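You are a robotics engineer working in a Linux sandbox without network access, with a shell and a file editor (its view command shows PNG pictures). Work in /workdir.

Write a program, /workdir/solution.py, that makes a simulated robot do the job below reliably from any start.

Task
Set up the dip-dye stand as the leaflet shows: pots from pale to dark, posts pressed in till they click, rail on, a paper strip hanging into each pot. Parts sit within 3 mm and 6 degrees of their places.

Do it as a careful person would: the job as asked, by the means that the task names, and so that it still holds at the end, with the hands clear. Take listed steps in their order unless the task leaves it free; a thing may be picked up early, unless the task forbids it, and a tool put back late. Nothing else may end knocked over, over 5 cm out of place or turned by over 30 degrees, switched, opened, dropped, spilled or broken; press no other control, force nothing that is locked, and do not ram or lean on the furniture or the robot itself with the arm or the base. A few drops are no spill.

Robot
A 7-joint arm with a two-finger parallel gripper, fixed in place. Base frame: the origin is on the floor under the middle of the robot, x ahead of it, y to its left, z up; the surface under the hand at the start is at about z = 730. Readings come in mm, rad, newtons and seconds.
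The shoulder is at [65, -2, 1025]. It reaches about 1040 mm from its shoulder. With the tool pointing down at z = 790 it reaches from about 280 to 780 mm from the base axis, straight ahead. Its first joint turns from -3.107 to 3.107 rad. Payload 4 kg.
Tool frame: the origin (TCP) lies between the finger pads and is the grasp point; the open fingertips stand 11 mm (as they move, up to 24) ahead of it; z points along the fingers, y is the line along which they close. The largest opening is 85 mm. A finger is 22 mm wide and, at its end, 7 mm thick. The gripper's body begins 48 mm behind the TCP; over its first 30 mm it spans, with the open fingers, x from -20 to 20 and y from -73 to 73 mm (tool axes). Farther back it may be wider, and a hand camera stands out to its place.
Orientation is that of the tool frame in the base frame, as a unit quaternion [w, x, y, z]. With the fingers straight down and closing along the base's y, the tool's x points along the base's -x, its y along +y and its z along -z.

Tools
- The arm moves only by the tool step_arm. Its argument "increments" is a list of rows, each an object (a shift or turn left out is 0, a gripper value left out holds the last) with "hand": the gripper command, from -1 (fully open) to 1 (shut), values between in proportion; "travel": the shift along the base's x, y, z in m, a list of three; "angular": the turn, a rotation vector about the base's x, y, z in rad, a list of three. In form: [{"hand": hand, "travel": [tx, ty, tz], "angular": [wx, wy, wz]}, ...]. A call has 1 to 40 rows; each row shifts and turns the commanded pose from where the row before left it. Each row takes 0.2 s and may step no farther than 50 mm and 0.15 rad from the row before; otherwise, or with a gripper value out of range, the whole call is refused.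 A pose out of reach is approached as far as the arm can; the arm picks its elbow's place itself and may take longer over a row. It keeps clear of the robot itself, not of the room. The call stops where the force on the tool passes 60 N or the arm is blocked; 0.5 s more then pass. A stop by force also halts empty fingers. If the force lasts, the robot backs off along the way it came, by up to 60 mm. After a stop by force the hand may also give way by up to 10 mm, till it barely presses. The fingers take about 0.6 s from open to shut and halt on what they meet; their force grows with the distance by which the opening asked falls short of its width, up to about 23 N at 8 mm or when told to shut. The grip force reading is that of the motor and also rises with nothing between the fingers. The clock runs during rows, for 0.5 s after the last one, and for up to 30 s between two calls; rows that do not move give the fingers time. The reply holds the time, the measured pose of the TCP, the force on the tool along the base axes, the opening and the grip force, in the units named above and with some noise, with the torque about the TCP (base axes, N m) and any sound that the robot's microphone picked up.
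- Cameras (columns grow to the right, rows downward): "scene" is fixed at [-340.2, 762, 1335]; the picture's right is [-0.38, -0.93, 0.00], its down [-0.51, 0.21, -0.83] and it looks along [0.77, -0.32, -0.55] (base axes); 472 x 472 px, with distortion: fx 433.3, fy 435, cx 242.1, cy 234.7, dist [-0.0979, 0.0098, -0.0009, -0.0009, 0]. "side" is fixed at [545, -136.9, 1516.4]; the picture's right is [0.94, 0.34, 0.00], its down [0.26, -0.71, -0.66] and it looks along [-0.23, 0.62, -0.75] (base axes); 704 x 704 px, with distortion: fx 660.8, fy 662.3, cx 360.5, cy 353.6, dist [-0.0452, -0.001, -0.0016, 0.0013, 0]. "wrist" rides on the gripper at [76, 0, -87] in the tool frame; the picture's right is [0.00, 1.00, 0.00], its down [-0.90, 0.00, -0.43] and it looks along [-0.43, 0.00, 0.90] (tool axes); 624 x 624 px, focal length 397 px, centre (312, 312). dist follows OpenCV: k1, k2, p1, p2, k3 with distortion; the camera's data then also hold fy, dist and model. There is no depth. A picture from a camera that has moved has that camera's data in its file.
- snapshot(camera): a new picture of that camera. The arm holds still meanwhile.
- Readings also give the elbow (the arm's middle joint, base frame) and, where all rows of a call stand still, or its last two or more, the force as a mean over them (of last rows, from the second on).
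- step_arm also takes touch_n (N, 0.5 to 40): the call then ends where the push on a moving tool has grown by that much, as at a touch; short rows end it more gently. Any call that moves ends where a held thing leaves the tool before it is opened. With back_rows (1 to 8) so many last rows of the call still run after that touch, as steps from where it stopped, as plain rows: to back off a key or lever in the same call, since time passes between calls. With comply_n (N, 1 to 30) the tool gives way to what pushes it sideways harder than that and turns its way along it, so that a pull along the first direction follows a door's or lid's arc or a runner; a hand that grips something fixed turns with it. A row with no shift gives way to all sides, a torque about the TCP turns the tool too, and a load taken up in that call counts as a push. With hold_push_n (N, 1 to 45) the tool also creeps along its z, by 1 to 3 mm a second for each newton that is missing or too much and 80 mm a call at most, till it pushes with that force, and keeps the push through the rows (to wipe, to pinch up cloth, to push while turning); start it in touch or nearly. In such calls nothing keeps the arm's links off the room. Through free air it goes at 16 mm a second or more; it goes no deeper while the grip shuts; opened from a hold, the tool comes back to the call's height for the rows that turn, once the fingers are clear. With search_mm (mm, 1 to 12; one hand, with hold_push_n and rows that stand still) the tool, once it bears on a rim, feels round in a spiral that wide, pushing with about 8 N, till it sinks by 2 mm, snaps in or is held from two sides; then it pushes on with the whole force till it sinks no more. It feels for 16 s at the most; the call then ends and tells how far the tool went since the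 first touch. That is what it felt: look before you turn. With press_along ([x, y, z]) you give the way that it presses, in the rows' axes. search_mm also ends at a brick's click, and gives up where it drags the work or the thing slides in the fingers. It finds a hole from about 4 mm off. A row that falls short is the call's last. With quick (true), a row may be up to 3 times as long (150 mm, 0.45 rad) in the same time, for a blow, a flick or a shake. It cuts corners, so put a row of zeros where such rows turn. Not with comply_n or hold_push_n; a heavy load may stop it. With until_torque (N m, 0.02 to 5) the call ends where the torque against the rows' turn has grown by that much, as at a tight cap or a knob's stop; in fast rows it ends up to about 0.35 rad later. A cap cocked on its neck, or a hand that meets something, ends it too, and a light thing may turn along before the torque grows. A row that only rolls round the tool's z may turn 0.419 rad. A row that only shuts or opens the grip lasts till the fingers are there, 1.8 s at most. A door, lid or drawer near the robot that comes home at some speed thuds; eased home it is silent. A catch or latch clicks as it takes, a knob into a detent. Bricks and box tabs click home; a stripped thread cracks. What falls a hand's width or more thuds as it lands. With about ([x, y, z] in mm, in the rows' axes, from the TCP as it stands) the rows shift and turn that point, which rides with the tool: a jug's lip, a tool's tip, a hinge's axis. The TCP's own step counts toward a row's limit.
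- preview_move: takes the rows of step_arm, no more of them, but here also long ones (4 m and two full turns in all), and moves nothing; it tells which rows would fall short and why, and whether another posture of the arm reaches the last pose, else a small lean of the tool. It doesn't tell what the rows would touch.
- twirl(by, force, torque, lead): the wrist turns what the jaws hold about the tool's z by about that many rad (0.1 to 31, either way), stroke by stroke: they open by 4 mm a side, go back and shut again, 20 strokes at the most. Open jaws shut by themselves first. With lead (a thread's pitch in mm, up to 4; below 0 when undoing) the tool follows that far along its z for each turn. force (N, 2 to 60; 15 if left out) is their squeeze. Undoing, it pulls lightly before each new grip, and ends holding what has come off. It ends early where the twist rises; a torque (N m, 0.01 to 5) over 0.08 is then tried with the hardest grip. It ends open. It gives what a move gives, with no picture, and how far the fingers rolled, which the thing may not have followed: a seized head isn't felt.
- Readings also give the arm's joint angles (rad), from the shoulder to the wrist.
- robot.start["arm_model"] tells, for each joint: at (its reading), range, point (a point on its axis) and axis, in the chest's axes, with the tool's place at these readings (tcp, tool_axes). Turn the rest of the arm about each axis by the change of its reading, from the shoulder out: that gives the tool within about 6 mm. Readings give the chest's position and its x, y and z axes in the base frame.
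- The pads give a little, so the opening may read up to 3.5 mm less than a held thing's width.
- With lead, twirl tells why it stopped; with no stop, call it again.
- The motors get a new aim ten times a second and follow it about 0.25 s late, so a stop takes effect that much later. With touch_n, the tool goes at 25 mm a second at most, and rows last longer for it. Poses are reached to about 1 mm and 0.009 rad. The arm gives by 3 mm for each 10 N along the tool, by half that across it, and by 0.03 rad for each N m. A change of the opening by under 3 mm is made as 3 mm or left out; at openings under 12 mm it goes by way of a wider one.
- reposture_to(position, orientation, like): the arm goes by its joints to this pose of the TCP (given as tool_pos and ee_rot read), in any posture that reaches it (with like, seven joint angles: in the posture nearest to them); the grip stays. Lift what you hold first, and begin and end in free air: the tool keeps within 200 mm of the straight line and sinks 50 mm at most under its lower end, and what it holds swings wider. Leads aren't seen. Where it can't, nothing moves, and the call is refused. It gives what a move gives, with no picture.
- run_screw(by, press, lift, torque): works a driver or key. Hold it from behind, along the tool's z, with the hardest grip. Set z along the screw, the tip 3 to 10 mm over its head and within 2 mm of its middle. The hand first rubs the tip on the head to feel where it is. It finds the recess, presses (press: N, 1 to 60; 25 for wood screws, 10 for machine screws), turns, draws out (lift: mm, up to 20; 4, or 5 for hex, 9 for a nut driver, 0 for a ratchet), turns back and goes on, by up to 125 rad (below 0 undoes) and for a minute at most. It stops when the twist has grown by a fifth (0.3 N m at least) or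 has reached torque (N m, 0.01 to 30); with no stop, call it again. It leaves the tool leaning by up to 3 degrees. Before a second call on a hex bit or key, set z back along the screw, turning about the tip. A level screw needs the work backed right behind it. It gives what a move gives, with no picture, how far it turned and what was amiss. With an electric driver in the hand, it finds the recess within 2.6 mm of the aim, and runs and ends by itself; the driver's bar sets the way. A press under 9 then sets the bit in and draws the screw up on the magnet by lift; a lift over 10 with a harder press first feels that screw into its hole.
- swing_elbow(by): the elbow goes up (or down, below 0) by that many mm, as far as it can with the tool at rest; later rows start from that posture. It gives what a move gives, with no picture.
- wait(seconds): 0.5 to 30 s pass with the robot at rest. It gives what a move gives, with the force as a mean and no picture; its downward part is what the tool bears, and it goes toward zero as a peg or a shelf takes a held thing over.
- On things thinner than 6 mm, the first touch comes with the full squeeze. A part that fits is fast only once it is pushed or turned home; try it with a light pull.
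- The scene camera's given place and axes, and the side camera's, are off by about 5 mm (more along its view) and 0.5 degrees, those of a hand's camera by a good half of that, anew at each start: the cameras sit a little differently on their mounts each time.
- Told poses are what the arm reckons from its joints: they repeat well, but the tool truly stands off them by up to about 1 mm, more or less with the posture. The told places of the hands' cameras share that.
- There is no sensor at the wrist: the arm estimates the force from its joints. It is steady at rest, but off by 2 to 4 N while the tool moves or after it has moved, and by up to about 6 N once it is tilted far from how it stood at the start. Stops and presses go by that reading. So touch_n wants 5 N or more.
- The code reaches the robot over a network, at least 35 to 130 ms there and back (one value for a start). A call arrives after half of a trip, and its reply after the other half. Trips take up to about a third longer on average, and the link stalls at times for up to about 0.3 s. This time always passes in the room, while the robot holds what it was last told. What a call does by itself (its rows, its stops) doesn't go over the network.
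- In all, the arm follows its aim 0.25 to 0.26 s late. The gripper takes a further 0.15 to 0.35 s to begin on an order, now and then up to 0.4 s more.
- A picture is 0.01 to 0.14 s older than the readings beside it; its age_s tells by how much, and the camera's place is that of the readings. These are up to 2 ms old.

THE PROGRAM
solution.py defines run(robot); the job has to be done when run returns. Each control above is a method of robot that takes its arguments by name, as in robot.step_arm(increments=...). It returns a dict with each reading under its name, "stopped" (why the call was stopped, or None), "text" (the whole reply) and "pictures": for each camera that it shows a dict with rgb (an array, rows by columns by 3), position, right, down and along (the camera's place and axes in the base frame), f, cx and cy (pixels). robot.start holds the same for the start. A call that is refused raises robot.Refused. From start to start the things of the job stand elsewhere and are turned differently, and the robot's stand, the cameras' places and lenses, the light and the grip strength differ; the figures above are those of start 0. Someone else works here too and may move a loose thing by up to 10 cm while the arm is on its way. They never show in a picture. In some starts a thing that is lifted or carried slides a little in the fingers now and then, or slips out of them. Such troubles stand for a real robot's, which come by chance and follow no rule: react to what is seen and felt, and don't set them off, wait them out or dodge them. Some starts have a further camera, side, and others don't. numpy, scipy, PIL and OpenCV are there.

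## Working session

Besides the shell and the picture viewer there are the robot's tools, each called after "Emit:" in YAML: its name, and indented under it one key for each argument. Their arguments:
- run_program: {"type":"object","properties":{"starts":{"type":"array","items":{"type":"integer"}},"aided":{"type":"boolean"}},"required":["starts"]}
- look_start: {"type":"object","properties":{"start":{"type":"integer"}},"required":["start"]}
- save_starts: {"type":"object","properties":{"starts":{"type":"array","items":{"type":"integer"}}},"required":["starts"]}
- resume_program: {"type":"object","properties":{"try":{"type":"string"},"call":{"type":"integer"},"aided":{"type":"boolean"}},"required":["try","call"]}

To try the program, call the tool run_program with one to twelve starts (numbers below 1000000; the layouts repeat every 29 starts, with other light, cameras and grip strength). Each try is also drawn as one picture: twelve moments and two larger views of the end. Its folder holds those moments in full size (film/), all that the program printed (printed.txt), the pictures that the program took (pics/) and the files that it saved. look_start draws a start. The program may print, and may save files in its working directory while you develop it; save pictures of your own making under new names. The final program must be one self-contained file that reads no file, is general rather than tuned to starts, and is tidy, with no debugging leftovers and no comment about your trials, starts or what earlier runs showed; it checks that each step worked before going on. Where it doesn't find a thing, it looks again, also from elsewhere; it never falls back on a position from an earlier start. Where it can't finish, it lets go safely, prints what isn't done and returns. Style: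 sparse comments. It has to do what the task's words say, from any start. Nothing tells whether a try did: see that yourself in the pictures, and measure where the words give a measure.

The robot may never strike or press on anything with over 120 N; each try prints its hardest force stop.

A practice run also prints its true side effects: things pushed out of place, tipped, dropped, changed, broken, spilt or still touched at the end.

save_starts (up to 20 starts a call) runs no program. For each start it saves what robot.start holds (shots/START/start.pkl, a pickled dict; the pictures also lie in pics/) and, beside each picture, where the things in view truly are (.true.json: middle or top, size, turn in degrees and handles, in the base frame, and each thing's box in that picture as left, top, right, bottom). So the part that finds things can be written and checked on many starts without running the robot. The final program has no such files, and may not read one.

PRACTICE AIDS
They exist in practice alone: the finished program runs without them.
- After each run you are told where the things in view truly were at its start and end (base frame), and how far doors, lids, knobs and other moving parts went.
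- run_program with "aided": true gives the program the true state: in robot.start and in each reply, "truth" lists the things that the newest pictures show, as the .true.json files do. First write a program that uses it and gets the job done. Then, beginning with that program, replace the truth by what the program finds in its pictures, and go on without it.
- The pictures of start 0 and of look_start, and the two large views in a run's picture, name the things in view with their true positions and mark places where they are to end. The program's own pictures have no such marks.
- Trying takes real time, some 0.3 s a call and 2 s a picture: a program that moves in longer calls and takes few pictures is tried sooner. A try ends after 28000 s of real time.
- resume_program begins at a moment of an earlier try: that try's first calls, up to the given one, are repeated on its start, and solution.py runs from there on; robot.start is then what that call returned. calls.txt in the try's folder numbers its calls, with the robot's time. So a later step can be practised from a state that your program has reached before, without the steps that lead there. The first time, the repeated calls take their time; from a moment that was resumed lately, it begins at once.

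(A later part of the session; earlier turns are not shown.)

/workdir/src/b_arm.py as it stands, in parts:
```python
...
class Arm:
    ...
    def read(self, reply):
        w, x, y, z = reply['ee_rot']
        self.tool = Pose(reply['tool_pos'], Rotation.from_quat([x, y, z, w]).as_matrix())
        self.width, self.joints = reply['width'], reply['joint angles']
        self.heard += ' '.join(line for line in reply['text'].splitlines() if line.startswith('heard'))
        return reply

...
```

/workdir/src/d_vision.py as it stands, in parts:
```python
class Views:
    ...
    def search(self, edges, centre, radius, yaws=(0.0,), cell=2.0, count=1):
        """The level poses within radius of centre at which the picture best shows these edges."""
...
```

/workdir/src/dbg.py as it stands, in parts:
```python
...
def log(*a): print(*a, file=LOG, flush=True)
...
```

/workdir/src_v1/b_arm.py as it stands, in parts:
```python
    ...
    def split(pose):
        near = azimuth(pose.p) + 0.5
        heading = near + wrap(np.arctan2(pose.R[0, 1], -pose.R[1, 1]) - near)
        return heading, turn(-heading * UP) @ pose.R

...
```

```bash
cd /workdir; cat src/f_job.py
```

```text
SAFE = TABLE + 180
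LOOKOUTS = [(0, 60), (-300, 20), (300, 20), (-160, -110), (160, -110), (-180, 170), (180, 170), (-480, 0), (480, 0)]


class Job:
    def __init__(self, robot):
        self.robot, self.arm = robot, Arm(robot)
        self.mount = np.zeros(6)
        self.base = self.holder = None
        self.placed, self.loose, self.lost = set(), {}, {}
        self.held = self.hold = self.source = None

    def snap(self):
        reply = self.robot.snapshot(camera='wrist')
        keep(inspect.stack()[1].function, reply, tool=(self.arm.tool.p, self.arm.tool.R), width=self.arm.width, mount=self.mount, base=self.base and (self.base.p, self.base.R), hold=self.hold and (self.hold.p, self.hold.R))  #DBG
        return Picture(reply['pictures']['wrist'], self.mount)

    def fingers(self):
        return [self.arm.tool(solid) for solid in finger_solids(self.arm.width)]

    def solids(self, over=TABLE):
        """The bodies of the placed parts that reach over this height."""
        bodies = [(self.base @ part.place)(solid) for part in self.placed for solid in part.solids]
        return [body for body in bodies if body[:, 2].max() > over]

    def others(self):
        """The kinds and poses of the parts that are placed or waiting."""
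        return ([(type(part), self.base @ part.place) for part in self.placed]
                + [(kind, pose) for kind, poses in self.loose.items() for pose in poses])

    def obstacles(self):
        blocks = [(self.base, BASE_BLOCKS)] + [(self.holder, HOLDER_BLOCKS)] * bool(self.holder)
        return ([(frame @ Pose(top), half, 0) for frame, own in blocks for top, half in own]
                + [kind.obstacle(pose) for kind, pose in self.others()])

    def look_at(self, point, heading, distance):
        turns = [attitude(heading, lean) for lean in np.radians([*range(22, 51, 4), *range(18, -11, -4)])]
        self.arm.straighten()
        self.arm.travel(min((Pose(point - R @ (distance * CAMERA_AXIS + CAMERA_AT), R) for R in turns), key=effort), SAFE, opening=85)
        return self.snap().without(self.fingers())

    def survey(self, centre):
        """A picture from above, aimed short so that the fingers hide little round centre."""
        return self.look_at(centre - turn(azimuth(centre) * UP) @ [55, 0, 0], azimuth(centre), 380)

    def guesses_at_base(self):
        """Where the base may be: by the fixed cameras, then by looking round with the hand's."""
        yaws = np.radians(np.arange(0, 360, 3))
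        if self.base is not None:
            yield self.base.p
        for camera in ('scene', 'side'):
            if camera in self.robot.start['pictures']:
                picture = Picture(self.robot.snapshot(camera=camera)['pictures'][camera])
                for _, pose in picture.search(BASE_EDGES, [*self.robot.start['tool_pos'][:2], BASE_TOP], 600, yaws, 4.0):
                    log(' fixed', camera, _, fmt(pose))  #DBG
                    yield pose.p
        for swing in (0, -0.6, 0.6, -1.2, 1.2):
            yield turn((azimuth(self.robot.start['tool_pos']) + swing) * UP) @ [560, 0, BASE_TOP]

    def find_base(self):
        """Finds the base and, from four views of it, how the hand's camera sits."""
        for centre in self.guesses_at_base():
            pictures = [self.look_at(centre, azimuth(centre), 400)]
            found = pictures[0].search(BASE_EDGES, centre, 220, np.radians(np.arange(0, 360, 2)), 3.0)
            log(' base search', [(s, fmt(p)) for s, p in found])  #DBG
            if not found or found[0][0] < 0.3:
                continue
            self.base = found[0][1]
            heading = facing(self.base.turned(np.pi / 2)).yaw
            pictures += [self.look_at(self.base.p, heading + swing, distance) for swing, distance in ((-1.2, 260), (0, 230), (1.2, 260))]
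            mount, base, support = calibrate([picture.without(self.solids()) for picture in pictures], self.base)
            log(' calibrated', mount[:3], np.degrees(mount[3:]), fmt(base), support, true_of(base, 'base'))  #DBG
            if support > 0.7:
                self.mount, self.base = mount, base
                return
        raise Missing('the base was not found')

    def site(self, picture, part):
        """Where the picture shows this part's place to be."""
        prior = Pose.level(*self.base.p[:2], BASE_TOP, self.base.yaw)
        base = picture.without(self.solids()).fit(BASE_EDGES, prior, spread(1.5, 0.5, 0.02, 0.3))
        log('   base', fmt(base), true_of(base, 'base'))  #DBG
        if base.support < 0.65:
            raise BaseMoved('the base is not where it was')
        self.base = base
        if isinstance(part, Strip):
            rail = picture.without(self.solids(RAIL_TOP + 10)).fit(RAIL_EDGES, base @ RAIL.place, spread(1, 0.5, 0.05, 0.3), (4, 2.5, 2))
            log('   rail', fmt(rail), true_of(rail, 'slotted'))  #DBG
            if rail.support < 0.45:
                raise Trouble('the rail is not where it was')
            base = rail @ RAIL.place.inverse()
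        return base @ part.place

    def is_new(self, part, pose):
        return all(pose.apart(other) > 12 for kind, other in self.others() if kind is type(part))

    def take_stock(self, part, centre):
        """Notes the parts of this kind that wait near centre."""
        picture = self.survey(centre)
        if part.stored:
            self.holder = picture.locate(HOLDER_EDGES, centre, 220)
        self.loose[type(part)] = []
        self.loose[type(part)] = [pose for pose in part.spot(picture, centre, self.holder) if self.is_new(part, pose)]

    def hunt(self, part, centre):
        """This part where it has strayed to near centre, standing or lying, as seen from three sides; or None."""
        ground = Pose.level(*centre[:2], TABLE + 20, azimuth(centre))
        pictures = [self.look_at(ground([x, y, 0]), ground.yaw, 330) for x, y in ((0, -100), (-130, 0), (0, 100))]
        best = None
        for way, height in [(way, height) for way in [part, *part.ways] for height in way.heights]:
            views = Views([picture.without(self.solids(TABLE + height + 4)) for picture in pictures])
            for pose in views.strays(way, [*centre[:2], TABLE + height]):
                pose.way = way
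                if pose.support > 0.6: log('   stray', height, [part, *part.ways].index(way), fmt(pose), true_of(pose, part))  #DBG
                if (pose.support > (best.support if best else way.sure) and pose.seen > 0.3 and self.is_new(part, pose)
                        and any(part.resembles(picture, pose) for picture in views.pictures)):
                    best = pose
            if best and best.support > 0.88:
                break
        return best

    def find(self, part):
        def waiting():
            loose = self.loose.get(type(part), [])
            pose = part.choose(loose, self.pending())
            if pose:
                loose.remove(pose)
            return pose

        pose = part in self.lost and self.hunt(part, self.lost[part].p) or waiting()
        for lookout in [part.home] + LOOKOUTS:
            if not pose:
                self.take_stock(part, self.base([*lookout, 20]))
                pose = waiting()
        for lookout in LOOKOUTS:
            pose = pose or self.hunt(part, self.base([*lookout, 20]))
        if not pose:
            raise Missing('it was not found')
        return pose

    def recognise(self, thing, pose):
        picture = self.snap().without(self.fingers() + self.solids(pose.p[2]))
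        seen = picture.fit(thing.edges, pose, spread(3, 3, 0.3, 3 if thing.keyed else 0.1), (10, 6, 4, 2.5, 2))
        log('   recognise', fmt(seen), (seen.p - pose.p).round(1), true_of(seen, CURRENT[0]))  #DBG
        if seen.support < thing.proof or seen.seen < 0.25 or not thing.resembles(picture, seen):
            self.loose.clear()
            raise Trouble('it is not where it was')
        return seen.settled()

    def grasp(self, thing, pose, tool_for):
        """Takes hold of a part that stands, or lies, about at pose, and lifts it."""
        arm = self.arm
        arm.straighten()
        arm.travel(tool_for(pose).lifted(thing.hover), SAFE, opening=thing.opening)
        for _ in range(3):
            before, pose = pose, self.recognise(thing, pose)
            if pose.apart(before) < 1.5:
                break
        arm.approach(tool_for(pose), 7, thing.spare)
        pose = self.recognise(thing, pose)
        if np.linalg.norm(tool_for(pose).p - arm.tool.p) > 1.2:
            arm.approach(tool_for(pose), 3, thing.spare)
        arm.fingers(thing.squeeze)
        self.held, self.source, self.hold = thing, pose, arm.tool.inverse() @ pose
        self.hold.p[1] = 0
        self.feel_hold()
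        arm.go(arm.aim.lifted(thing.draw), step=20)

    def trouble_with(self, tool, opening, room):
        """What speaks against bringing the hand to this pose: strain, and less than this room round it."""
        return effort(tool, 120) + 4 * max(room - clearance(tool(hand_points(opening)), self.obstacles()), 0)

    def lay_out(self, way, pose):
        """Moves a lying part to the emptied tray, with its head towards the robot, and tells where."""
        arm, centre = self.arm, self.base([*Pot.home, 20])
        tray = self.survey(centre).locate(TRAY_EDGES, centre, 200)
        if tray is None:
            raise Trouble('the tray was not found')
        spots = [tray @ Pose.level(x, 0, TRAY_FLOOR + way.rise, yaw) @ Pose([-50, 0, 0]) for x in (-20, 20) for yaw in way.yaws]
        spot = min(spots, key=lambda spot: self.trouble_with(way.low_grasp(spot), way.opening, 25) + 30 * abs(wrap(spot.yaw - azimuth(spot.p))))
        grips = [(along, heading, lean) for along in way.grips for heading in (0, np.pi) for lean in np.radians(np.arange(-45, 46, 15))]
        grip = min(grips, key=lambda grip: self.trouble_with(way.tool_for(pose, *grip), way.opening, 10)
                   + self.trouble_with(way.tool_for(spot, *grip), way.opening, 10) + 5 * abs(grip[2]))
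        log('   lay_out', fmt(spot), np.round(grip, 2), 'costs', self.trouble_with(way.low_grasp(spot), way.opening, 25), self.trouble_with(way.tool_for(pose, *grip), way.opening, 10), self.trouble_with(way.tool_for(spot, *grip), way.opening, 10))  #DBG
        self.grasp(way, pose, lambda seen: way.tool_for(seen, *grip))
        goal = spot.nudged([0, 0, 0, way.roll, 0, 0]) @ self.hold.inverse()
        arm.travel(goal.lifted(20), SAFE + 15, step=40)
        arm.sink(28, 6, 28)
        self.let_go()
        return spot @ Pose([50, 0, 0])

    def fetch(self, part):
        """Takes the part by its head; a lying one is first moved if the hand has no room there."""
        for _ in range(4):
            pose = self.find(part)
            way = pose.way or part
            if way is part:
                return self.grasp(part, part.turned_for_grasp(pose.settled(), self.obstacles()), part.tool_for)
            if way.roll or abs(wrap(pose.yaw - azimuth(pose.p))) > 1 or self.trouble_with(way.low_grasp(pose), way.opening, 6) > 0:
                self.lost[part] = self.lay_out(way, pose)
                continue
            self.grasp(way, pose, way.low_grasp)
            self.held, self.source, self.hold = part, self.source @ FOOT_FIRST, self.hold @ FOOT_FIRST
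            return None
        raise Trouble('it could not be picked up')

    def holding(self):
        return self.held is not None and abs(self.arm.width - self.held.width) < 4

    def feel_hold(self):
        if not self.holding():
            raise Trouble('it is not in the fingers')

    def see_hold(self, picture, part):
        """Measures how the part sits in the fingers, where it may have slid or turned."""
        self.feel_hold()
        freedom = np.r_[3, 0.5, 1.5, np.radians([0.5, 2, 0.3])]
        expected = self.arm.tool @ self.hold
        seen = picture.fit(part.held_edges, expected, freedom)
        log('   held', fmt(seen), (expected.inverse() @ seen).p, np.degrees(turn_of(expected.R.T @ seen.R)), true_of(seen, part))  #DBG
        if seen.support < 0.75:
            slides = [expected @ Pose(part.grip + [x, 0, z], turn([0, pitch, 0])) @ Pose(-part.grip)
                      for x in (-4, 0, 4) for z in range(-25, 0, 4) for pitch in np.radians(range(-12, 13, 3))]
            best = max((picture.fit(part.held_edges, slide, freedom, (5, 3, 2)) for slide in slides), key=lambda fit: fit.support * fit.seen)
            log('   slid', fmt(best), (expected.inverse() @ best).p, np.degrees(turn_of(expected.R.T @ best.R)))  #DBG
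            seen = best if best.support > seen.support + 0.15 else seen
        if seen.support < 0.4:
            raise Trouble('it cannot be made out in the fingers')
        self.hold = self.arm.tool.inverse() @ seen
        return picture.without(self.fingers() + [seen(solid) for solid in part.solids])

    def deliver(self, part):
        arm = self.arm

        def lookout(place):
            return place @ Pose([-part.back, 0, part.entry + part.gap]) @ self.hold.inverse()

        place = self.base @ part.place
        spare = part.level - place(part.feet[0])[2] - part.entry - part.gap
        usual = facing(place).yaw - place.yaw
        spin = min((usual, usual + np.pi), key=lambda spin: max(effort(lookout(place.turned(spin)), spare), 10))
        over = lookout(place.turned(spin)).lifted(spare)
        arm.travel(over, over.p[2], step=part.pace)
        for _ in range(9):
            place = self.site(self.see_hold(self.snap(), part), part).turned(spin)
            over = lookout(place)
            log('   miss', round(self.miss(over, part.feet), 2), 'above', round(arm.tool.p[2] - over.p[2], 1))  #DBG
            if self.miss(over, part.feet) > 4 or arm.tool.p[2] > over.p[2] + 10:
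                arm.go(over.lifted(max(arm.tool.p[2] - over.p[2], 0)), over, step=7, touch_n=8)
            elif self.seat(part, place @ self.hold.inverse()):
                return
            else:
                arm.go(arm.aim.lifted(over.p[2] - arm.tool.p[2]), over, step=15)
        raise Trouble('it would not go into its place')

    def miss(self, goal, points):
        """How far these points of the held part are to the side of where they would be with the tool at goal."""
        points = self.hold(points)
        return np.linalg.norm((goal(points) - self.arm.tool(points))[:, :2], axis=1).max()

    def align(self, goal, points, heights, slack):
        for height in heights:
            self.arm.steer(goal.lifted(height), self.hold(points.mean(0)))
            log('   steer', round(self.miss(goal, points), 2))  #DBG
            if self.miss(goal, points) < slack:
                break

    def seat(self, part, goal):
        """Lowers the part into its place and tells whether it went all the way."""
        arm = self.arm

        def short():
            return arm.tool.p[2] - goal.p[2]

        arm.go(goal.lifted(part.entry + 7), step=15)
        self.align(goal, part.feet, part.entry + np.array([4, 3, 2.5, 2]), part.slack)
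        arm.sink(short() + 6, 7, 10 if part.entry > 20 else 30)
        if part.leeway < short() < part.entry + 3 and not isinstance(part, Strip):
            log('   caught', round(short(), 1), 'miss', round(self.miss(goal, part.feet), 2))  #DBG
            arm.grope()
        self.feel_hold()
        log('   short', round(short(), 1), 'miss', round(self.miss(goal, part.feet), 2))  #DBG
        if short() > part.leeway:
            return False
        if isinstance(part, Strip):
            self.align(goal, part.grip[None], [short() + 1.5] * 3, 0.5)
        return True

    def press_home(self, part):
        """Presses a post that has not clicked yet with the shut fingertips on its pin."""
        arm = self.arm
        for force in (30, 40):
            if 'snap' in arm.heard:
                return
            place = facing(self.site(self.look(part), part))
            R = attitude(place.yaw, 0)
            over = Pose(place([0, 0, PIN + 8]) - R @ [0, 3, fingertip(0)], R)
            arm.travel(over.lifted(25), SAFE, opening=0)
            arm.go(over)
            arm.sink(35, force, 35)
            self.let_go()
        if 'snap' not in arm.heard:
            raise Trouble('it did not click')

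    def let_go(self):
        """Opens the fingers on what they hold and lifts the hand clear."""
        arm, rise = self.arm, 0
        if self.held is not None:
            arm.fingers(self.held.opening)
            rise = self.held.hover * (arm.aim.p[2] < SAFE)
            self.held = self.hold = None
        arm.go(within_reach(arm.aim.lifted(max(rise, SAFE - arm.aim.p[2]))), step=35)

    def sits(self, picture, part):
        place = self.site(picture.without([(self.base @ part.place)(solid) for solid in part.solids]), part)
        seen = picture.fit(part.edges, place, spread(2, 1, 0.5, 3 if part.keyed else 0.1))
        off = place.inverse() @ seen
        log('   sits', fmt(seen), off.p, np.degrees([off.yaw, off.tilt]), true_of(seen, part))  #DBG
        return seen.support > part.proof * 0.9 and np.linalg.norm(off.p) < 3 and max(abs(off.yaw), off.tilt) < np.radians(5.5)

    def look(self, part):
        place = facing(self.base @ part.place)
        return self.look_at(place.p, place.yaw, 330 if part is RAIL else 220)

    def install(self, part):
        lost = self.lost.get(part)
        if not (lost and lost.apart(self.base @ part.place) < 120 and self.sits(self.look(part), part)):
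            self.fetch(part)
            self.arm.heard = ''
            self.deliver(part)
            if isinstance(part, Post) and 'snap' not in self.arm.heard:
                self.arm.sink(18, 25, 18)
            self.let_go()
            self.lost[part] = self.base @ part.place
            if not self.sits(self.snap().without(self.fingers()), part):
                raise Trouble('it does not sit in its place')
        if isinstance(part, Post):
            self.press_home(part)
        self.placed.add(part)

    def review(self, stage):
        """Strikes those parts of a finished stage off the placed ones that no longer sit."""
        picture = self.look_at(self.base(stage[len(stage) // 2].place.p), facing(self.base.turned(np.pi / 2)).yaw, 260)
        self.placed -= {part for part in stage if not self.sits(picture, part)}

    def recover(self, part):
        """Puts back what is still held, or notes where it was lost."""
        arm = self.arm
        if self.holding():
            goal = self.source @ self.hold.inverse()
            try:
                arm.travel(goal.lifted(self.held.draw), max(part.level + np.linalg.norm(self.hold(part.feet.mean(0))), SAFE), step=part.pace)
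                arm.sink(self.held.draw + 5, 8)
            except Trouble:
                if self.holding():
                    return
        if self.held is not None:
            self.lost[part] = arm.tool
        self.let_go()

    def do(self, part):
        """Installs the part, trying anew after each trouble."""
        trouble = None
        for _ in range(7):
            log('PART', part.name, _); CURRENT[0] = part  #DBG
            try:
                if trouble:
                    self.recover(part)
                if self.held is not None:
                    continue
                if self.base is None or isinstance(trouble, BaseMoved):
                    self.find_base()
                self.install(part)
                if part in (POTS[-1], STRIPS[-1]):
                    self.review(POTS if part in POTS else STRIPS)
                return
            except Missing:
                raise
            except (Trouble, self.robot.Refused) as new:
                log('TROUBLE', new)  #DBG
                print('TROUBLE', part.name, new)  #DBG
                trouble = new
        raise Trouble(trouble)

    def pending(self):
        return [part for part in PARTS if part not in self.placed]


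def run(robot):
    job = Job(robot)
    job.placed = set(PARTS[:SKIP])  #DBG
    try:
        for _ in range(2 * len(PARTS)):
            if job.pending():
                job.do(job.pending()[0])
    except Trouble as trouble:
        print('Stopped:', trouble)
        with contextlib.suppress(Trouble, robot.Refused):
            job.recover(job.pending()[0] if job.pending() else STRIPS[-1])
    print('Not done: ' + ', '.join(part.name for part in job.pending()) if job.pending() else 'The stand is set up.')
```

```bash
cd /workdir; grep -n -B8 -A2 "TROUBLE" runs/021_start39/log.txt | cut -c1-260 | head -150; cat vt.py
```

```text
62-  send 10 {} 63.0 to [-72.5 688.4 842.7] err [-0.5 -0.1 -0.1] [0.01 0.03 0.08] F [1.1, 0.1, -1.3] w 63.5 q [ 1.7  0.9 -0.   1.1  0.   0.9 -0. ] t 56.1 
63-  PIC 11 recognise
64-   recognise [-72.4 688.8 790. ] yaw 100.89 tilt 0.00 seen 1.00 sup 0.72 [ 0.3 -0.9  0.1] TRUE yellow [-72.0, 688.0, 762.0] yaw -47.0 tilt 0
65-   resembles [157.07 149.86  30.94] 3.6 3.6
66-  send 12 {'touch_n': 8} None to [-72.2 687.5 782.8] err [-0.6 -0.4 -0.5] [0.01 0.03 0.08] F [0.2, -0.8, -1.1] w 63.5 q [ 1.7  1.  -0.   1.1  0.1  0.7 -0. ] t 59.7 
67-  PIC 12 recognise
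68-   recognise [-72.5 688.6 790.5] yaw 100.89 tilt 0.03 seen 1.00 sup 0.83 [-0.1 -0.2  0.5] TRUE yellow [-72.0, 688.0, 762.0] yaw -47.0 tilt 0
69-   resembles [95.27 86.46 15.76] 21.5 9.4
70:TROUBLE it is not where it was
71-PART the yellow pot 1
72-  send 5 {} None to [-72.2 687.5 910. ] err [-0.3 -0.9  0.5] [ 0.11 -0.03 -0.01] F [0.4, 0.1, -1.3] w 63.5 q [ 1.7  0.9 -0.1  1.   0.1  1.  -0. ] t 61.6 
--
85-  send 7 {} 63.0 to [-72.6 688.3 842.6] err [-0.3  0.1  0.3] [-0.13 -0.1  -0.27] F [0.0, 0.4, -1.3] w 63.2 q [ 1.7  0.9 -0.1  1.1  0.1  0.9 -0. ] t 66.1 
86-  PIC 14 recognise
87-   recognise [-72.8 688.7 790.1] yaw 100.90 tilt 0.01 seen 1.00 sup 0.71 [ 0.1 -0.8  0.3] TRUE yellow [-72.0, 688.0, 762.0] yaw -47.0 tilt 0
88-   resembles [145.42 138.19  27.95] 5.2 5.2
89-  send 12 {'touch_n': 8} None to [-72.5 687.4 782.9] err [-0.8  0.1 -0.1] [-0.04 -0.2  -0.12] F [1.7, 0.5, -1.1] w 63.2 q [ 1.7  1.  -0.1  1.1  0.1  0.7 -0. ] t 69.7 
90-  PIC 15 recognise
91-   recognise [-72.8 688.5 790.4] yaw 100.90 tilt 0.03 seen 1.00 sup 0.80 [-0.  -0.2  0.4] TRUE yellow [-72.0, 688.0, 762.0] yaw -47.0 tilt 0
92-   resembles [86.99 79.17 14.21] 26.7 8.8
93:TROUBLE it is not where it was
94-PART the yellow pot 2
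95-  send 5 {} None to [-72.5 687.4 910. ] err [-0.4 -0.8 -0.4] [-0.13 -0.1  -0.27] F [0.8, 0.1, -1.2] w 63.2 q [ 1.7  0.9 -0.1  1.   0.1  1.  -0. ] t 71.6 
--
109-  send 7 {} 63.0 to [-72.5 688.2 842.4] err [-0.2  0.1  0.1] [ 0.27 -0.04  0.14] F [0.8, 0.5, -0.7] w 63.2 q [ 1.7  0.9 -0.   1.1  0.1  0.9 -0. ] t 75.9 
110-  PIC 17 recognise
111-   recognise [-72.7 688.6 790. ] yaw 100.90 tilt 0.01 seen 1.00 sup 0.72 [ 0.1 -0.9  0.4] TRUE yellow [-72.0, 688.0, 762.0] yaw -47.0 tilt 0
112-   resembles [147.51 139.71  27.46] 4.8 4.8
113-  send 12 {'touch_n': 8} None to [-72.4 687.4 782.8] err [-0.3 -1.  -0.5] [ 0.11 -0.05  0.15] F [0.3, -0.5, -0.5] w 63.2 q [ 1.7  1.  -0.   1.1  0.1  0.7 -0. ] t 79.5 
114-  PIC 18 recognise
115-   recognise [-72.8 688.3 790.5] yaw 100.90 tilt 0.02 seen 1.00 sup 0.84 [-0.1 -0.4  0.5] TRUE yellow [-72.0, 688.0, 762.0] yaw -47.0 tilt 0
116-   resembles [91.3  82.   13.24] 23.5 9.3
117:TROUBLE it is not where it was
118-PART the yellow pot 3
119-  send 5 {} None to [-72.4 687.4 910. ] err [-0.2 -1.  -0.1] [ 0.11 -0.05  0.15] F [0.7, -1.3, -2.3] w 63.2 q [ 1.7  0.9 -0.1  1.   0.1  1.  -0. ] t 81.4 
--
205-  send 13 {} 63.0 to [ 30.5 784.1 842.8] err [-0.9  0.1  0.6] [ 0.22 -0.08  0.3 ] F [1.0, -0.9, -1.1] w 63.2 q [ 1.6  1.1  0.   0.7 -0.   1.   0. ] t 143.3 
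206-  PIC 30 recognise
207-   recognise [ 29.9 784.4 790.4] yaw 92.16 tilt 0.02 seen 1.00 sup 0.85 [-0.5 -1.3  0.4] TRUE red [30.0, 784.0, 762.0] yaw -47.0 tilt 0
208-   resembles [120.07  39.    35.7 ] 4.8 4.8
209-  send 12 {'touch_n': 8} None to [ 30.  782.8 783.2] err [-0.2  0.4  0.6] [ 0.06 -0.08  0.3 ] F [0.3, -0.7, -0.8] w 63.2 q [ 1.6  1.2  0.   0.8 -0.   0.9  0. ] t 146.8 
210-  PIC 31 recognise
211-   recognise [ 29.6 783.8 789.5] yaw 92.16 tilt 0.02 seen 1.00 sup 0.74 [-0.3 -0.7 -0.9] TRUE red [30.0, 784.0, 762.0] yaw -47.0 tilt 0
212-   resembles [83.2  23.46 19.32] 17.6 3.7
213:TROUBLE it is not where it was
214-PART the red pot 1
215-  send 5 {} None to [ 30.  782.8 910. ] err [ 0.1 -0.4 -0.2] [ 0.06 -0.08  0.3 ] F [0.3, -0.4, 0.6] w 63.2 q [ 1.6  1.1  0.   0.6 -0.   1.2  0. ] t 148.9 
--
230-   resembles [113.5   35.71  31.66] 6.2 6.1
231-  PIC 34 recognise
232-   recognise [ 29.8 784.3 789.6] yaw 92.17 tilt 0.02 seen 1.00 sup 0.70 [-0.3 -0.2 -0.8] TRUE red [30.0, 784.0, 762.0] yaw -47.0 tilt 0
233-   resembles [114.88  36.12  32.67] 5.9 5.9
234-  send 12 {'touch_n': 8} None to [ 29.8 782.7 782.3] err [ 0.2  0.  -0.1] [ 0.05 -0.25  0.34] F [0.3, -0.8, -1.1] w 63.2 q [ 1.6  1.2 -0.   0.8  0.   0.9 -0. ] t 158.3 
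235-  PIC 35 recognise
236-   recognise [ 29.7 784.  789.7] yaw 92.17 tilt 0.03 seen 1.00 sup 0.74 [-0.  -0.4  0.1] TRUE red [30.0, 784.0, 762.0] yaw -47.0 tilt 0
237-   resembles [83.94 23.42 19.27] 17.1 3.7
238:TROUBLE it is not where it was
239-PART the red pot 2
240-  send 5 {} None to [ 29.8 782.7 910. ] err [ 0.6 -0.4 -0.5] [ 0.05 -0.25  0.34] F [1.2, -0.1, -0.6] w 63.2 q [ 1.6  1.1 -0.   0.6  0.   1.2 -0. ] t 160.4 
--
255-   resembles [115.52  36.06  32.43] 5.7 5.7
256-  PIC 38 recognise
257-   recognise [ 29.6 784.2 789.5] yaw 92.16 tilt 0.02 seen 1.00 sup 0.74 [ 0.  -0.1  0. ] TRUE red [30.0, 784.0, 762.0] yaw -47.0 tilt 0
258-   resembles [110.9   34.32  30.77] 6.9 5.6
259-  send 12 {'touch_n': 8} None to [ 29.7 782.6 782.3] err [ 0.4 -0.2  0.2] [ 0.05 -0.07  0.21] F [0.4, -0.6, 0.8] w 63.2 q [ 1.6  1.2 -0.   0.8  0.   0.9 -0. ] t 169.6 
260-  PIC 39 recognise
261-   recognise [ 29.7 783.8 789.7] yaw 92.16 tilt 0.01 seen 1.00 sup 0.74 [ 0.1 -0.4  0.2] TRUE red [30.0, 784.0, 762.0] yaw -47.0 tilt 0
262-   resembles [82.81 23.68 18.6 ] 17.7 3.8
263:TROUBLE it is not where it was
264-PART the red pot 3
265-  send 5 {} None to [ 29.7 782.6 910. ] err [ 0.8 -0.7  0.3] [ 0.05 -0.07  0.21] F [0.1, -0.8, -1.9] w 63.2 q [ 1.6  1.1 -0.   0.6  0.   1.2 -0. ] t 171.5 
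--
280-   resembles [119.27  37.34  33.6 ] 4.9 4.9
281-  PIC 42 recognise
282-   recognise [ 29.7 784.2 789.4] yaw 92.16 tilt 0.02 seen 1.00 sup 0.65 [-0. -0. -0.] TRUE red [30.0, 784.0, 762.0] yaw -47.0 tilt 0
283-   resembles [110.65  34.36  31.39] 7.0 5.5
284-  send 12 {'touch_n': 8} None to [ 29.8 782.6 782.2] err [ 0.9 -1.1 -0.4] [0.06 0.11 0.16] F [0.9, -0.4, -0.3] w 63.2 q [ 1.6  1.2 -0.   0.8  0.   0.9 -0. ] t 180.6 
285-  PIC 43 recognise
286-   recognise [ 29.6 783.9 789.6] yaw 92.16 tilt 0.03 seen 1.00 sup 0.83 [-0.1 -0.3  0.2] TRUE red [30.0, 784.0, 762.0] yaw -47.0 tilt 0
287-   resembles [89.78 25.63 20.22] 14.1 4.0
288:TROUBLE it is not where it was
289-PART the red pot 4
290-  send 5 {} None to [ 29.8 782.6 910. ] err [ 0.5 -1.  -0.3] [0.06 0.11 0.16] F [0.0, -0.8, -2.4] w 63.2 q [ 1.6  1.1 -0.   0.6  0.   1.2 -0. ] t 182.5 
import sys,glob,time,os
from dev import load,shot,sheet,json
for f in sorted(glob.glob('/workdir/src/[acde]_*.py')): exec(open(f).read())
def log(*a): print(*a)
np.set_printoptions(suppress=True,linewidth=200,precision=2)
def tool_of(o):
    if 'tool' in o: return Pose(*o['tool']),o['width']
    if 'ee_rot' in o:
        w,x,y,z=o['ee_rot']; return Pose(o['tool_pos'],Rotation.from_quat([x,y,z,w]).as_matrix()),o['width']
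    d=o['pictures']['wrist']; a=np.arcsin(.43)
    cam=Picture(d).told
    return cam@Pose(CAMERA_AT,np.array([[0,-np.cos(a),-np.sin(a)],[1,0,0],[0,-np.sin(a),np.cos(a)]])).inverse(),85
def wrist(o,mount=(0,)*6):
    T,w=tool_of(o); p=Picture(o['pictures']['wrist'],mount,[T(s) for s in finger_solids(w)]); p.tool=T; return p
def get(run,n,mount=(0,)*6):
    o=shot(glob.glob(f'/workdir/runs/{run}*/s{n:03d}_*.pkl')[0]); p=wrist(o,o.get('mount',mount) if not np.any(mount) else mount); p.o=o; return p
def truth(o,name): return [t for t in o['truth'] if name in t['name'] and 'yaw' in t]
def draw(pic,items,crop=None,k=1,reach=2):
    im=np.clip(pic.rgb[:,:,::-1]*(0.6+0.4*pic.clear[...,None]),0,255).astype(np.uint8)
    x0=y0=0
    if crop is not None:
        c=pic.project(crop[0]); x0,y0=[int(np.clip(v-crop[1]/2,0,im.shape[0]-crop[1])) for v in c]; im=im[y0:y0+crop[1],x0:x0+crop[1]]
    im=cv2.resize(im,None,fx=k,fy=k,interpolation=cv2.INTER_CUBIC)
    for shape,pose in items:
        e=shape(pose.inverse()(pic.camera.p)) if callable(shape) else shape
        P,m,_=pic.measure(e,pose,reach)
        for q,r in zip(pic.project(P) if len(P) else [],m):
            cv2.circle(im,tuple((((q-[x0,y0]+.5)*k-.5)*16).astype(int)),16,(0,255,0) if abs(r)<.9 else (0,0,255),-1,cv2.LINE_AA,4)
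    return im
def fmt(P): return '%s yaw %.2f tilt %.2f seen %.2f sup %.2f'%(P.p.round(1),np.degrees(P.yaw),np.degrees(P.tilt),getattr(P,'seen',0),getattr(P,'support',0))
def state(p):
    o=p.o; B=Pose(*o['base']) if o.get('base') else None; H=p.tool@Pose(*o['hold']) if o.get('hold') else None
    return B,H
def raw(run,n):
    o=shot(glob.glob(f'/workdir/runs/{run}*/s{n:03d}_*.pkl')[0]); p=Picture(o['pictures']['wrist'],o['mount']); p.tool=Pose(*o['tool']); p.o=o; return p
def crop(p,pt,sz,k):
    c=p.project(pt); x0,y0=[int(np.clip(v-sz/2,0,624-sz)) for v in c]
    return cv2.resize(p.o['pictures']['wrist']['rgb'][y0:y0+sz,x0:x0+sz,::-1],None,fx=k,fy=k,interpolation=cv2.INTER_CUBIC)
```

```bash
cd /workdir; cat > cols.py <<'E'
import glob,re,numpy as np,collections
D=collections.defaultdict(list)
for f in sorted(glob.glob('runs/*/log.txt')):
    L=open(f).read().split('\n')
    for i,l in enumerate(L):
        if l.strip().startswith('resembles') and 'TRUE' in L[i-1] and 'None' not in l:
            name=L[i-1].split('TRUE ')[1].split()[0]
            rgb=np.array(re.search(r'\[(.*?)\]',l).group(1).split(),float)
            close='touch_n' in L[i-3]
            D[name,close].append(rgb)
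for k,v in sorted(D.items()):
    v=np.array(v); r,g,b=v.T
    hue=np.degrees(np.arctan2(np.sqrt(3)*(g-b),2*r-g-b)); sat=np.ptp(v,axis=1)/v.max(1); br=v.max(1)
    q=lambda x:np.round(np.percentile(x,[0,5,50,95,100]),2)
    print(k,len(v),'hue',q(hue),'sat',q(sat),'br',q(br))
E
python cols.py; ls runs | tr '\n' ' '
```

```text
('brown', False) 20 hue [ 8.09  9.39 11.55 12.71 12.85] sat [0.38 0.4  0.5  0.53 0.55] br [51.94 57.02 78.88 89.59 96.95]
('brown', True) 18 hue [ 8.39  9.22 12.33 14.22 14.84] sat [0.44 0.5  0.56 0.6  0.61] br [38.32 50.18 59.04 67.49 67.91]
('cream', False) 19 hue [ 48.83  52.53  61.48  81.89 122.31] sat [0.1  0.12 0.14 0.18 0.22] br [174.82 189.54 221.2  243.84 246.85]
('cream', True) 18 hue [ 50.28  53.24  60.86  84.79 112.43] sat [0.11 0.12 0.15 0.2  0.22] br [127.61 145.36 168.04 183.01 185.7 ]
('orange', False) 18 hue [27.75 28.21 29.02 30.68 31.97] sat [0.82 0.84 0.85 0.87 0.87] br [153.79 189.36 210.84 228.35 229.28]
('orange', True) 18 hue [25.99 26.45 28.26 29.73 30.01] sat [0.85 0.85 0.87 0.89 0.89] br [106.63 141.19 167.56 190.3  190.74]
('red', False) 28 hue [1.89 2.02 3.09 3.93 4.25] sat [0.7  0.71 0.75 0.77 0.77] br [110.65 111.81 155.76 180.78 189.1 ]
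('red', True) 22 hue [2.65 2.87 3.89 4.59 4.75] sat [0.76 0.77 0.8  0.82 0.82] br [ 82.81  83.24 117.52 154.51 163.18]
('yellow', False) 22 hue [48.69 49.93 51.34 56.94 57.08] sat [0.77 0.8  0.84 0.85 0.85] br [140.42 145.52 204.04 229.24 230.22]
('yellow', True) 21 hue [46.92 48.03 50.   54.2  54.38] sat [0.78 0.83 0.87 0.88 0.89] br [ 86.99  91.3  148.23 167.5  176.09]
003_start1 004_start1 004_start28 005_start1 006_start1 007_start1 008_start2 009_start2 010_start2 011_start2 012_start2 013_start3 013_start4 013_start5 013_start6 014_start10 014_start11 014_start12 014_start13 014_start14 014_start15 014_start16 014_start17 014_start18 014_start7 014_start8 014_start9 015_start12 016_start19 016_start20 016_start21 016_start22 016_start23 016_start24 016_start25 016_start26 016_start27 016_start29 016_start30 016_start31 017_start12 017_start20 017_start30 019_start30 019_start35 020_start35 020_start36 021_start37 021_start38 021_start39 021_start40 021_start41 021_start42 021_start43 021_start44 021_start45 021_start46 021_start47 021_start48 
```

```bash
cd /workdir; cat > cols2.py <<'E'
import glob,re,numpy as np,collections
D=collections.defaultdict(list)
for f in sorted(glob.glob('runs/01[4-9]*/log.txt')+glob.glob('runs/02*/log.txt')):
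    for l in open(f):
        m=re.match(r'\s+pot ([\d.]+) .*sup ([\d.]+) \[(.*?)\]',l)
        if m and float(m.group(1))>0.45 and float(m.group(2))>0.6:
            r,g,b=rgb=np.array(m.group(3).split(),float)
            hue=np.degrees(np.arctan2(np.sqrt(3)*(g-b),2*r-g-b)); sat=np.ptp(rgb)/rgb.max()
            k='cream' if sat<0.25 and rgb.max()>140 else 'brown' if sat<0.55 else 'yellow' if hue>40 else 'orange' if hue>15 else 'red'
            D[k].append((hue,sat,rgb.max(),float(m.group(1)),float(m.group(2))))
for k,v in sorted(D.items()):
    v=np.array(v); q=lambda x:np.round(np.percentile(x,[0,5,50,95,100]),2)
    print(k,len(v),'hue',q(v[:,0]),'sat',q(v[:,1]),'br',q(v[:,2]),'score',q(v[:,3]),'sup',q(v[:,4]))
E
python cols2.py
```

```text
brown 73 hue [-24.09 -16.32   5.95  10.62  11.76] sat [0.14 0.17 0.35 0.48 0.54] br [ 62.97  67.57  95.93 150.09 216.26] score [0.85 0.88 0.91 0.93 0.94] sup [0.65 0.7  0.91 1.   1.  ]
cream 52 hue [ 47.13  56.33  63.48 102.57 173.82] sat [0.   0.02 0.08 0.11 0.15] br [190.54 214.99 250.69 254.69 254.9 ] score [0.53 0.89 0.93 0.95 0.95] sup [0.61 0.66 0.85 0.96 0.99]
orange 59 hue [26.99 27.4  29.25 31.71 31.93] sat [0.69 0.73 0.8  0.83 0.84] br [154.94 165.16 232.42 251.99 253.38] score [0.5  0.87 0.92 0.95 0.96] sup [0.61 0.7  0.86 0.98 1.  ]
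red 64 hue [-2.24 -0.49  1.14  3.08  3.72] sat [0.56 0.58 0.64 0.73 0.77] br [119.47 126.7  189.08 207.49 221.3 ] score [0.85 0.92 0.94 0.96 0.96] sup [0.62 0.62 0.82 1.   1.  ]
yellow 59 hue [49.15 50.76 51.89 57.25 57.68] sat [0.73 0.76 0.82 0.85 0.86] br [146.61 155.99 224.27 248.13 252.73] score [0.46 0.79 0.91 0.93 0.95] sup [0.61 0.68 0.82 0.93 0.93]
```

```bash
cd /workdir; cat >> cols2.py <<'E'
for k in ('brown','cream'):
    print(k, sorted([(round(v[2]),round(v[0]),round(v[1],2),v[3]) for v in D[k]]))
E
python cols2.py | tail -2; grep -h costs runs/021*/log.txt runs/016*/log.txt | grep -F '], [' | awk 'length>130' | head -30 | cut -c1-250
```

```text
brown [(63, -16, np.float64(0.18), 0.91), (64, -16, np.float64(0.18), 0.9), (65, -15, np.float64(0.19), 0.91), (68, -16, np.float64(0.19), 0.91), (68, -9, np.float64(0.19), 0.92), (69, -13, np.float64(0.18), 0.91), (71, -15, np.float64(0.19), 0.91), (71, -12, np.float64(0.19), 0.91), (74, 10, np.float64(0.45), 0.88), (75, 7, np.float64(0.4), 0.9), (75, 12, np.float64(0.44), 0.91), (76, 10, np.float64(0.46), 0.87), (80, 6, np.float64(0.35), 0.9), (81, 7, np.float64(0.42), 0.88), (82, 11, np.float64(0.48), 0.85), (85, 6, np.float64(0.36), 0.9), (88, 6, np.float64(0.35), 0.9), (89, 9, np.float64(0.43), 0.91), (90, 4, np.float64(0.35), 0.89), (91, -3, np.float64(0.24), 0.91), (91, 7, np.float64(0.36), 0.92), (91, 7, np.float64(0.41), 0.91), (92, 3, np.float64(0.27), 0.93), (92, 4, np.float64(0.35), 0.92), (93, 8, np.float64(0.4), 0.9), (93, 9, np.float64(0.43), 0.89), (93, 11, np.float64(0.46), 0.89), (94, 1, np.float64(0.27), 0.92), (94, 8, np.float64(0.42), 0.9), (94, 9, np.float64(0.4), 0.92), (94, 9, np.float64(0.42), 0.9), (94, 9, np.float64(0.43), 0.9), (94, 10, np.float64(0.48), 0.89), (94, 11, np.float64(0.47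), 0.88), (95, 7, np.float64(0.35), 0.92), (96, 1, np.float64(0.27), 0.93), (96, 2, np.float64(0.31), 0.93), (96, 2, np.float64(0.32), 0.92), (96, 4, np.float64(0.32), 0.93), (96, 11, np.float64(0.49), 0.91), (97, 0, np.float64(0.27), 0.92), (97, 4, np.float64(0.34), 0.92), (97, 7, np.float64(0.37), 0.92), (97, 10, np.float64(0.42), 0.92), (98, 8, np.float64(0.4), 0.91), (98, 10, np.float64(0.43), 0.91), (99, -9, np.float64(0.21), 0.92), (99, 3, np.float64(0.29), 0.92), (99, 7, np.float64(0.4), 0.9), (101, 4, np.float64(0.29), 0.93), (102, 7, np.float64(0.35), 0.92), (102, 8, np.float64(0.38), 0.91), (103, -20, np.float64(0.17), 0.91), (103, 7, np.float64(0.36), 0.92), (104, -8, np.float64(0.2), 0.92), (104, 0, np.float64(0.27), 0.93), (104, 6, np.float64(0.33), 0.93), (104, 8, np.float64(0.39), 0.91), (105, 6, np.float64(0.29), 0.94), (106, 5, np.float64(0.29), 0.93), (106, 7, np.float64(0.37), 0.9), (107, -16, np.float64(0.17), 0.9), (107, 1, np.float64(0.27), 0.92), (107, 9, np.float64(0.43), 0.9), (108, 7, np.float64(0.39), 0.91), (109, 0, np.float64(0.26), 0.93), (115, 6, np.float64(0.33), 0.93), (125, -21, np.float64(0.16), 0.91), (126, -24, np.float64(0.14), 0.92), (187, -2, np.float64(0.54), 0.93), (206, -1, np.float64(0.54), 0.92), (207, -9, np.float64(0.39), 0.91), (216, -2, np.float64(0.54), 0.93)]
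cream [(191, 174, np.float64(0.1), 0.92), (210, 64, np.float64(0.11), 0.93), (210, 67, np.float64(0.08), 0.95), (219, 92, np.float64(0.09), 0.94), (223, 73, np.float64(0.07), 0.93), (224, 64, np.float64(0.09), 0.9), (225, 73, np.float64(0.09), 0.92), (235, 56, np.float64(0.09), 0.95), (235, 72, np.float64(0.07), 0.93), (235, 74, np.float64(0.07), 0.93), (236, 61, np.float64(0.09), 0.93), (237, 66, np.float64(0.08), 0.72), (242, 57, np.float64(0.11), 0.95), (244, 58, np.float64(0.07), 0.89), (244, 96, np.float64(0.05), 0.93), (245, 58, np.float64(0.08), 0.95), (245, 59, np.float64(0.09), 0.93), (245, 63, np.float64(0.06), 0.92), (246, 74, np.float64(0.06), 0.93), (246, 76, np.float64(0.04), 0.91), (247, 57, np.float64(0.08), 0.94), (247, 64, np.float64(0.09), 0.94), (248, 86, np.float64(0.06), 0.93), (249, 69, np.float64(0.08), 0.94), (250, 47, np.float64(0.08), 0.92), (251, 67, np.float64(0.08), 0.53), (251, 68, np.float64(0.08), 0.92), (251, 172, np.float64(0.07), 0.94), (252, 58, np.float64(0.07), 0.92), (252, 63, np.float64(0.08), 0.91), (252, 77, np.float64(0.08), 0.94), (253, 60, np.float64(0.11), 0.92), (253, 61, np.float64(0.06), 0.92), (253, 62, np.float64(0.09), 0.92), (253, 63, np.float64(0.08), 0.94), (253, 87, np.float64(0.06), 0.93), (254, 53, np.float64(0.15), 0.93), (254, 59, np.float64(0.08), 0.92), (254, 59, np.float64(0.08), 0.93), (254, 60, np.float64(0.05), 0.93), (254, 60, np.float64(0.08), 0.93), (254, 61, np.float64(0.03), 0.92), (254, 63, np.float64(0.0), 0.9), (254, 110, np.float64(0.03), 0.93), (255, 59, np.float64(0.05), 0.93), (255, 60, np.float64(0.04), 0.88), (255, 61, np.float64(0.04), 0.91), (255, 63, np.float64(0.05), 0.91), (255, 65, np.float64(0.0), 0.89), (255, 68, np.float64(0.0), 0.91), (255, 68, np.float64(0.07), 0.93), (255, 81, np.float64(0.06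), 0.92)]
   costs [[23.0, 42.0, 21.0, 0.0, 41.0], [65.0, 20.0, 36.0, 28.0, 2.0], [14.0, 3.0, 32.0, 27.0, 25.0], [1.0, 26.0, 17.0, 23.0, 61.0], [26.0, 54.0, 1.0, 24.0, 54.0]]
   costs [[24.0, 0.0, 42.0, 20.0, 41.0], [65.0, 25.0, 19.0, 35.0, 2.0], [14.0, 25.0, 3.0, 31.0, 25.0], [1.0, 21.0, 26.0, 17.0, 61.0], [26.0, 24.0, 54.0, 1.0, 54.0]]
   costs [[21.0, 0.0, 22.0, 35.0, 35.0], [60.0, 28.0, 41.0, 22.0, 1.0], [15.0, 27.0, 38.0, 1.0, 23.0], [0.0, 22.0, 22.0, 21.0, 57.0], [23.0, 22.0, 0.0, 46.0, 46.0]]
   costs [[22.0, 18.0, 38.0, 8.0, 23.0], [12.0, 37.0, 68.0, 36.0, 4.0], [4.0, 18.0, 67.0, 39.0, 29.0], [21.0, 4.0, 45.0, 34.0, 68.0], [21.0, 6.0, 5.0, 27.0, 24.0]]
   costs [[30.0, 2.0, 33.0, 19.0, 20.0], [20.0, 42.0, 0.0, 44.0, 53.0], [0.0, 41.0, 27.0, 42.0, 13.0], [19.0, 32.0, 61.0, 25.0, 0.0], [40.0, 26.0, 44.0, 0.0, 21.0]]
   costs [[29.0, 44.0, 18.0, 7.0, 45.0], [87.0, 19.0, 32.0, 60.0, 3.0], [17.0, 4.0, 26.0, 57.0, 26.0], [2.0, 29.0, 13.0, 46.0, 64.0], [36.0, 57.0, 1.0, 32.0, 61.0]]
   costs [[20.0, 35.0, 1.0, 20.0, 36.0], [58.0, 18.0, 33.0, 41.0, 1.0], [14.0, 1.0, 32.0, 38.0, 26.0], [0.0, 23.0, 26.0, 22.0, 60.0], [23.0, 45.0, 25.0, 0.0, 48.0]]
   costs [[24.0, 36.0, 0.0, 21.0, 38.0], [65.0, 21.0, 26.0, 39.0, 1.0], [14.0, 1.0, 25.0, 36.0, 24.0], [1.0, 21.0, 21.0, 20.0, 59.0], [25.0, 46.0, 23.0, 0.0, 50.0]]
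   costs [[21.0, 37.0, 20.0, 37.0, 1.0], [60.0, 19.0, 38.0, 1.0, 36.0], [14.0, 2.0, 35.0, 26.0, 35.0], [0.0, 24.0, 20.0, 62.0, 28.0], [23.0, 48.0, 0.0, 50.0, 23.0]]
   costs [[36.0, 17.0, 39.0, 0.0, 25.0], [21.0, 35.0, 1.0, 27.0, 68.0], [1.0, 32.0, 23.0, 26.0, 14.0], [22.0, 17.0, 59.0, 21.0, 1.0], [48.0, 0.0, 53.0, 23.0, 28.0]]
   costs [[22.0, 36.0, 0.0, 20.0, 36.0], [62.0, 20.0, 33.0, 40.0, 1.0], [14.0, 1.0, 31.0, 37.0, 24.0], [0.0, 22.0, 25.0, 21.0, 59.0], [24.0, 47.0, 23.0, 0.0, 48.0]]
   costs [[31.0, 0.0, 22.0, 22.0, 33.0], [21.0, 30.0, 43.0, 56.0, 0.0], [1.0, 29.0, 41.0, 14.0, 25.0], [20.0, 23.0, 25.0, 0.0, 59.0], [41.0, 21.0, 0.0, 20.0, 43.0]]
   costs [[27.0, 2.0, 43.0, 22.0, 39.0], [75.0, 17.0, 22.0, 35.0, 1.0], [15.0, 17.0, 3.0, 30.0, 20.0], [1.0, 18.0, 25.0, 16.0, 55.0], [29.0, 26.0, 54.0, 1.0, 51.0]]
   costs [[1.0, 25.0, 38.0, 22.0, 36.0], [29.0, 70.0, 17.0, 38.0, 1.0], [28.0, 15.0, 2.0, 34.0, 26.0], [24.0, 1.0, 25.0, 19.0, 60.0], [25.0, 27.0, 48.0, 1.0, 48.0]]
   costs [[0.0, 22.0, 38.0, 37.0, 20.0], [29.0, 62.0, 19.0, 1.0, 36.0], [28.0, 14.0, 2.0, 23.0, 32.0], [22.0, 0.0, 24.0, 58.0, 17.0], [22.0, 25.0, 49.0, 49.0, 0.0]]
   costs [[22.0, 0.0, 39.0, 38.0, 20.0], [62.0, 27.0, 19.0, 1.0, 36.0], [14.0, 26.0, 2.0, 24.0, 31.0], [0.0, 21.0, 24.0, 59.0, 17.0], [25.0, 23.0, 50.0, 51.0, 0.0]]
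   costs [[24.0, 1.0, 43.0, 17.0, 42.0], [72.0, 33.0, 20.0, 32.0, 2.0], [16.0, 32.0, 3.0, 27.0, 25.0], [1.0, 25.0, 27.0, 14.0, 62.0], [30.0, 24.0, 56.0, 1.0, 57.0]]
   costs [[23.0, 0.0, 42.0, 40.0, 18.0], [67.0, 28.0, 20.0, 2.0, 34.0], [15.0, 27.0, 3.0, 24.0, 29.0], [1.0, 22.0, 26.0, 60.0, 15.0], [28.0, 24.0, 54.0, 54.0, 0.0]]
   costs [[23.0, 0.0, 20.0, 38.0, 38.0], [64.0, 28.0, 37.0, 19.0, 1.0], [14.0, 28.0, 33.0, 2.0, 25.0], [1.0, 23.0, 19.0, 24.0, 61.0], [26.0, 24.0, 0.0, 49.0, 51.0]]
   costs [[25.0, 41.0, 44.0, 14.0, 6.0], [76.0, 17.0, 3.0, 31.0, 57.0], [17.0, 4.0, 27.0, 27.0, 55.0], [2.0, 29.0, 65.0, 14.0, 44.0], [33.0, 55.0, 61.0, 1.0, 31.0]]
   costs [[1.0, 21.0, 31.0, 32.0, 31.0], [28.0, 50.0, 16.0, 49.0, 1.0], [29.0, 14.0, 2.0, 47.0, 28.0], [23.0, 1.0, 22.0, 29.0, 60.0], [21.0, 16.0, 35.0, 2.0, 37.0]]
   costs [[27.0, 1.0, 23.0, 40.0], [76.0, 23.0, 36.0, 20.0], [16.0, 23.0, 32.0, 2.0], [1.0, 20.0, 18.0, 25.0], [29.0, 26.0, 1.0, 51.0]]
   costs [[25.0, 43.0, 6.0, 17.0, 43.0], [73.0, 19.0, 57.0, 33.0, 2.0], [16.0, 3.0, 55.0, 29.0, 27.0], [1.0, 28.0, 44.0, 15.0, 65.0], [30.0, 56.0, 31.0, 0.0, 59.0]]
   costs [[24.0, 1.0, 42.0, 18.0, 41.0], [71.0, 33.0, 20.0, 35.0, 2.0], [16.0, 32.0, 3.0, 30.0, 26.0], [1.0, 25.0, 26.0, 16.0, 63.0], [29.0, 24.0, 55.0, 0.0, 55.0]]
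   costs [[23.0, 0.0, 39.0, 22.0, 37.0], [63.0, 27.0, 18.0, 37.0, 1.0], [14.0, 27.0, 2.0, 33.0, 25.0], [0.0, 22.0, 25.0, 19.0, 60.0], [25.0, 24.0, 50.0, 1.0, 48.0]]
   costs [[24.0, 0.0, 33.0, 28.0], [62.0, 26.0, 18.0, 43.0], [14.0, 26.0, 1.0, 40.0], [1.0, 20.0, 21.0, 24.0], [22.0, 19.0, 40.0, 1.0]]
   costs [[19.0, 0.0, 24.0, 34.0, 32.0], [51.0, 30.0, 43.0, 18.0, 0.0], [14.0, 29.0, 41.0, 1.0, 24.0], [0.0, 23.0, 24.0, 22.0, 58.0], [18.0, 21.0, 1.0, 42.0, 42.0]]
   costs [[18.0, 0.0, 26.0, 31.0], [49.0, 26.0, 45.0, 0.0], [14.0, 26.0, 42.0, 24.0], [0.0, 21.0, 25.0, 57.0], [17.0, 20.0, 1.0, 41.0]]
   costs [[0.0, 21.0, 31.0, 31.0], [25.0, 51.0, 19.0, 48.0], [24.0, 14.0, 1.0, 45.0], [19.0, 1.0, 20.0, 28.0], [17.0, 16.0, 36.0, 2.0]]
```

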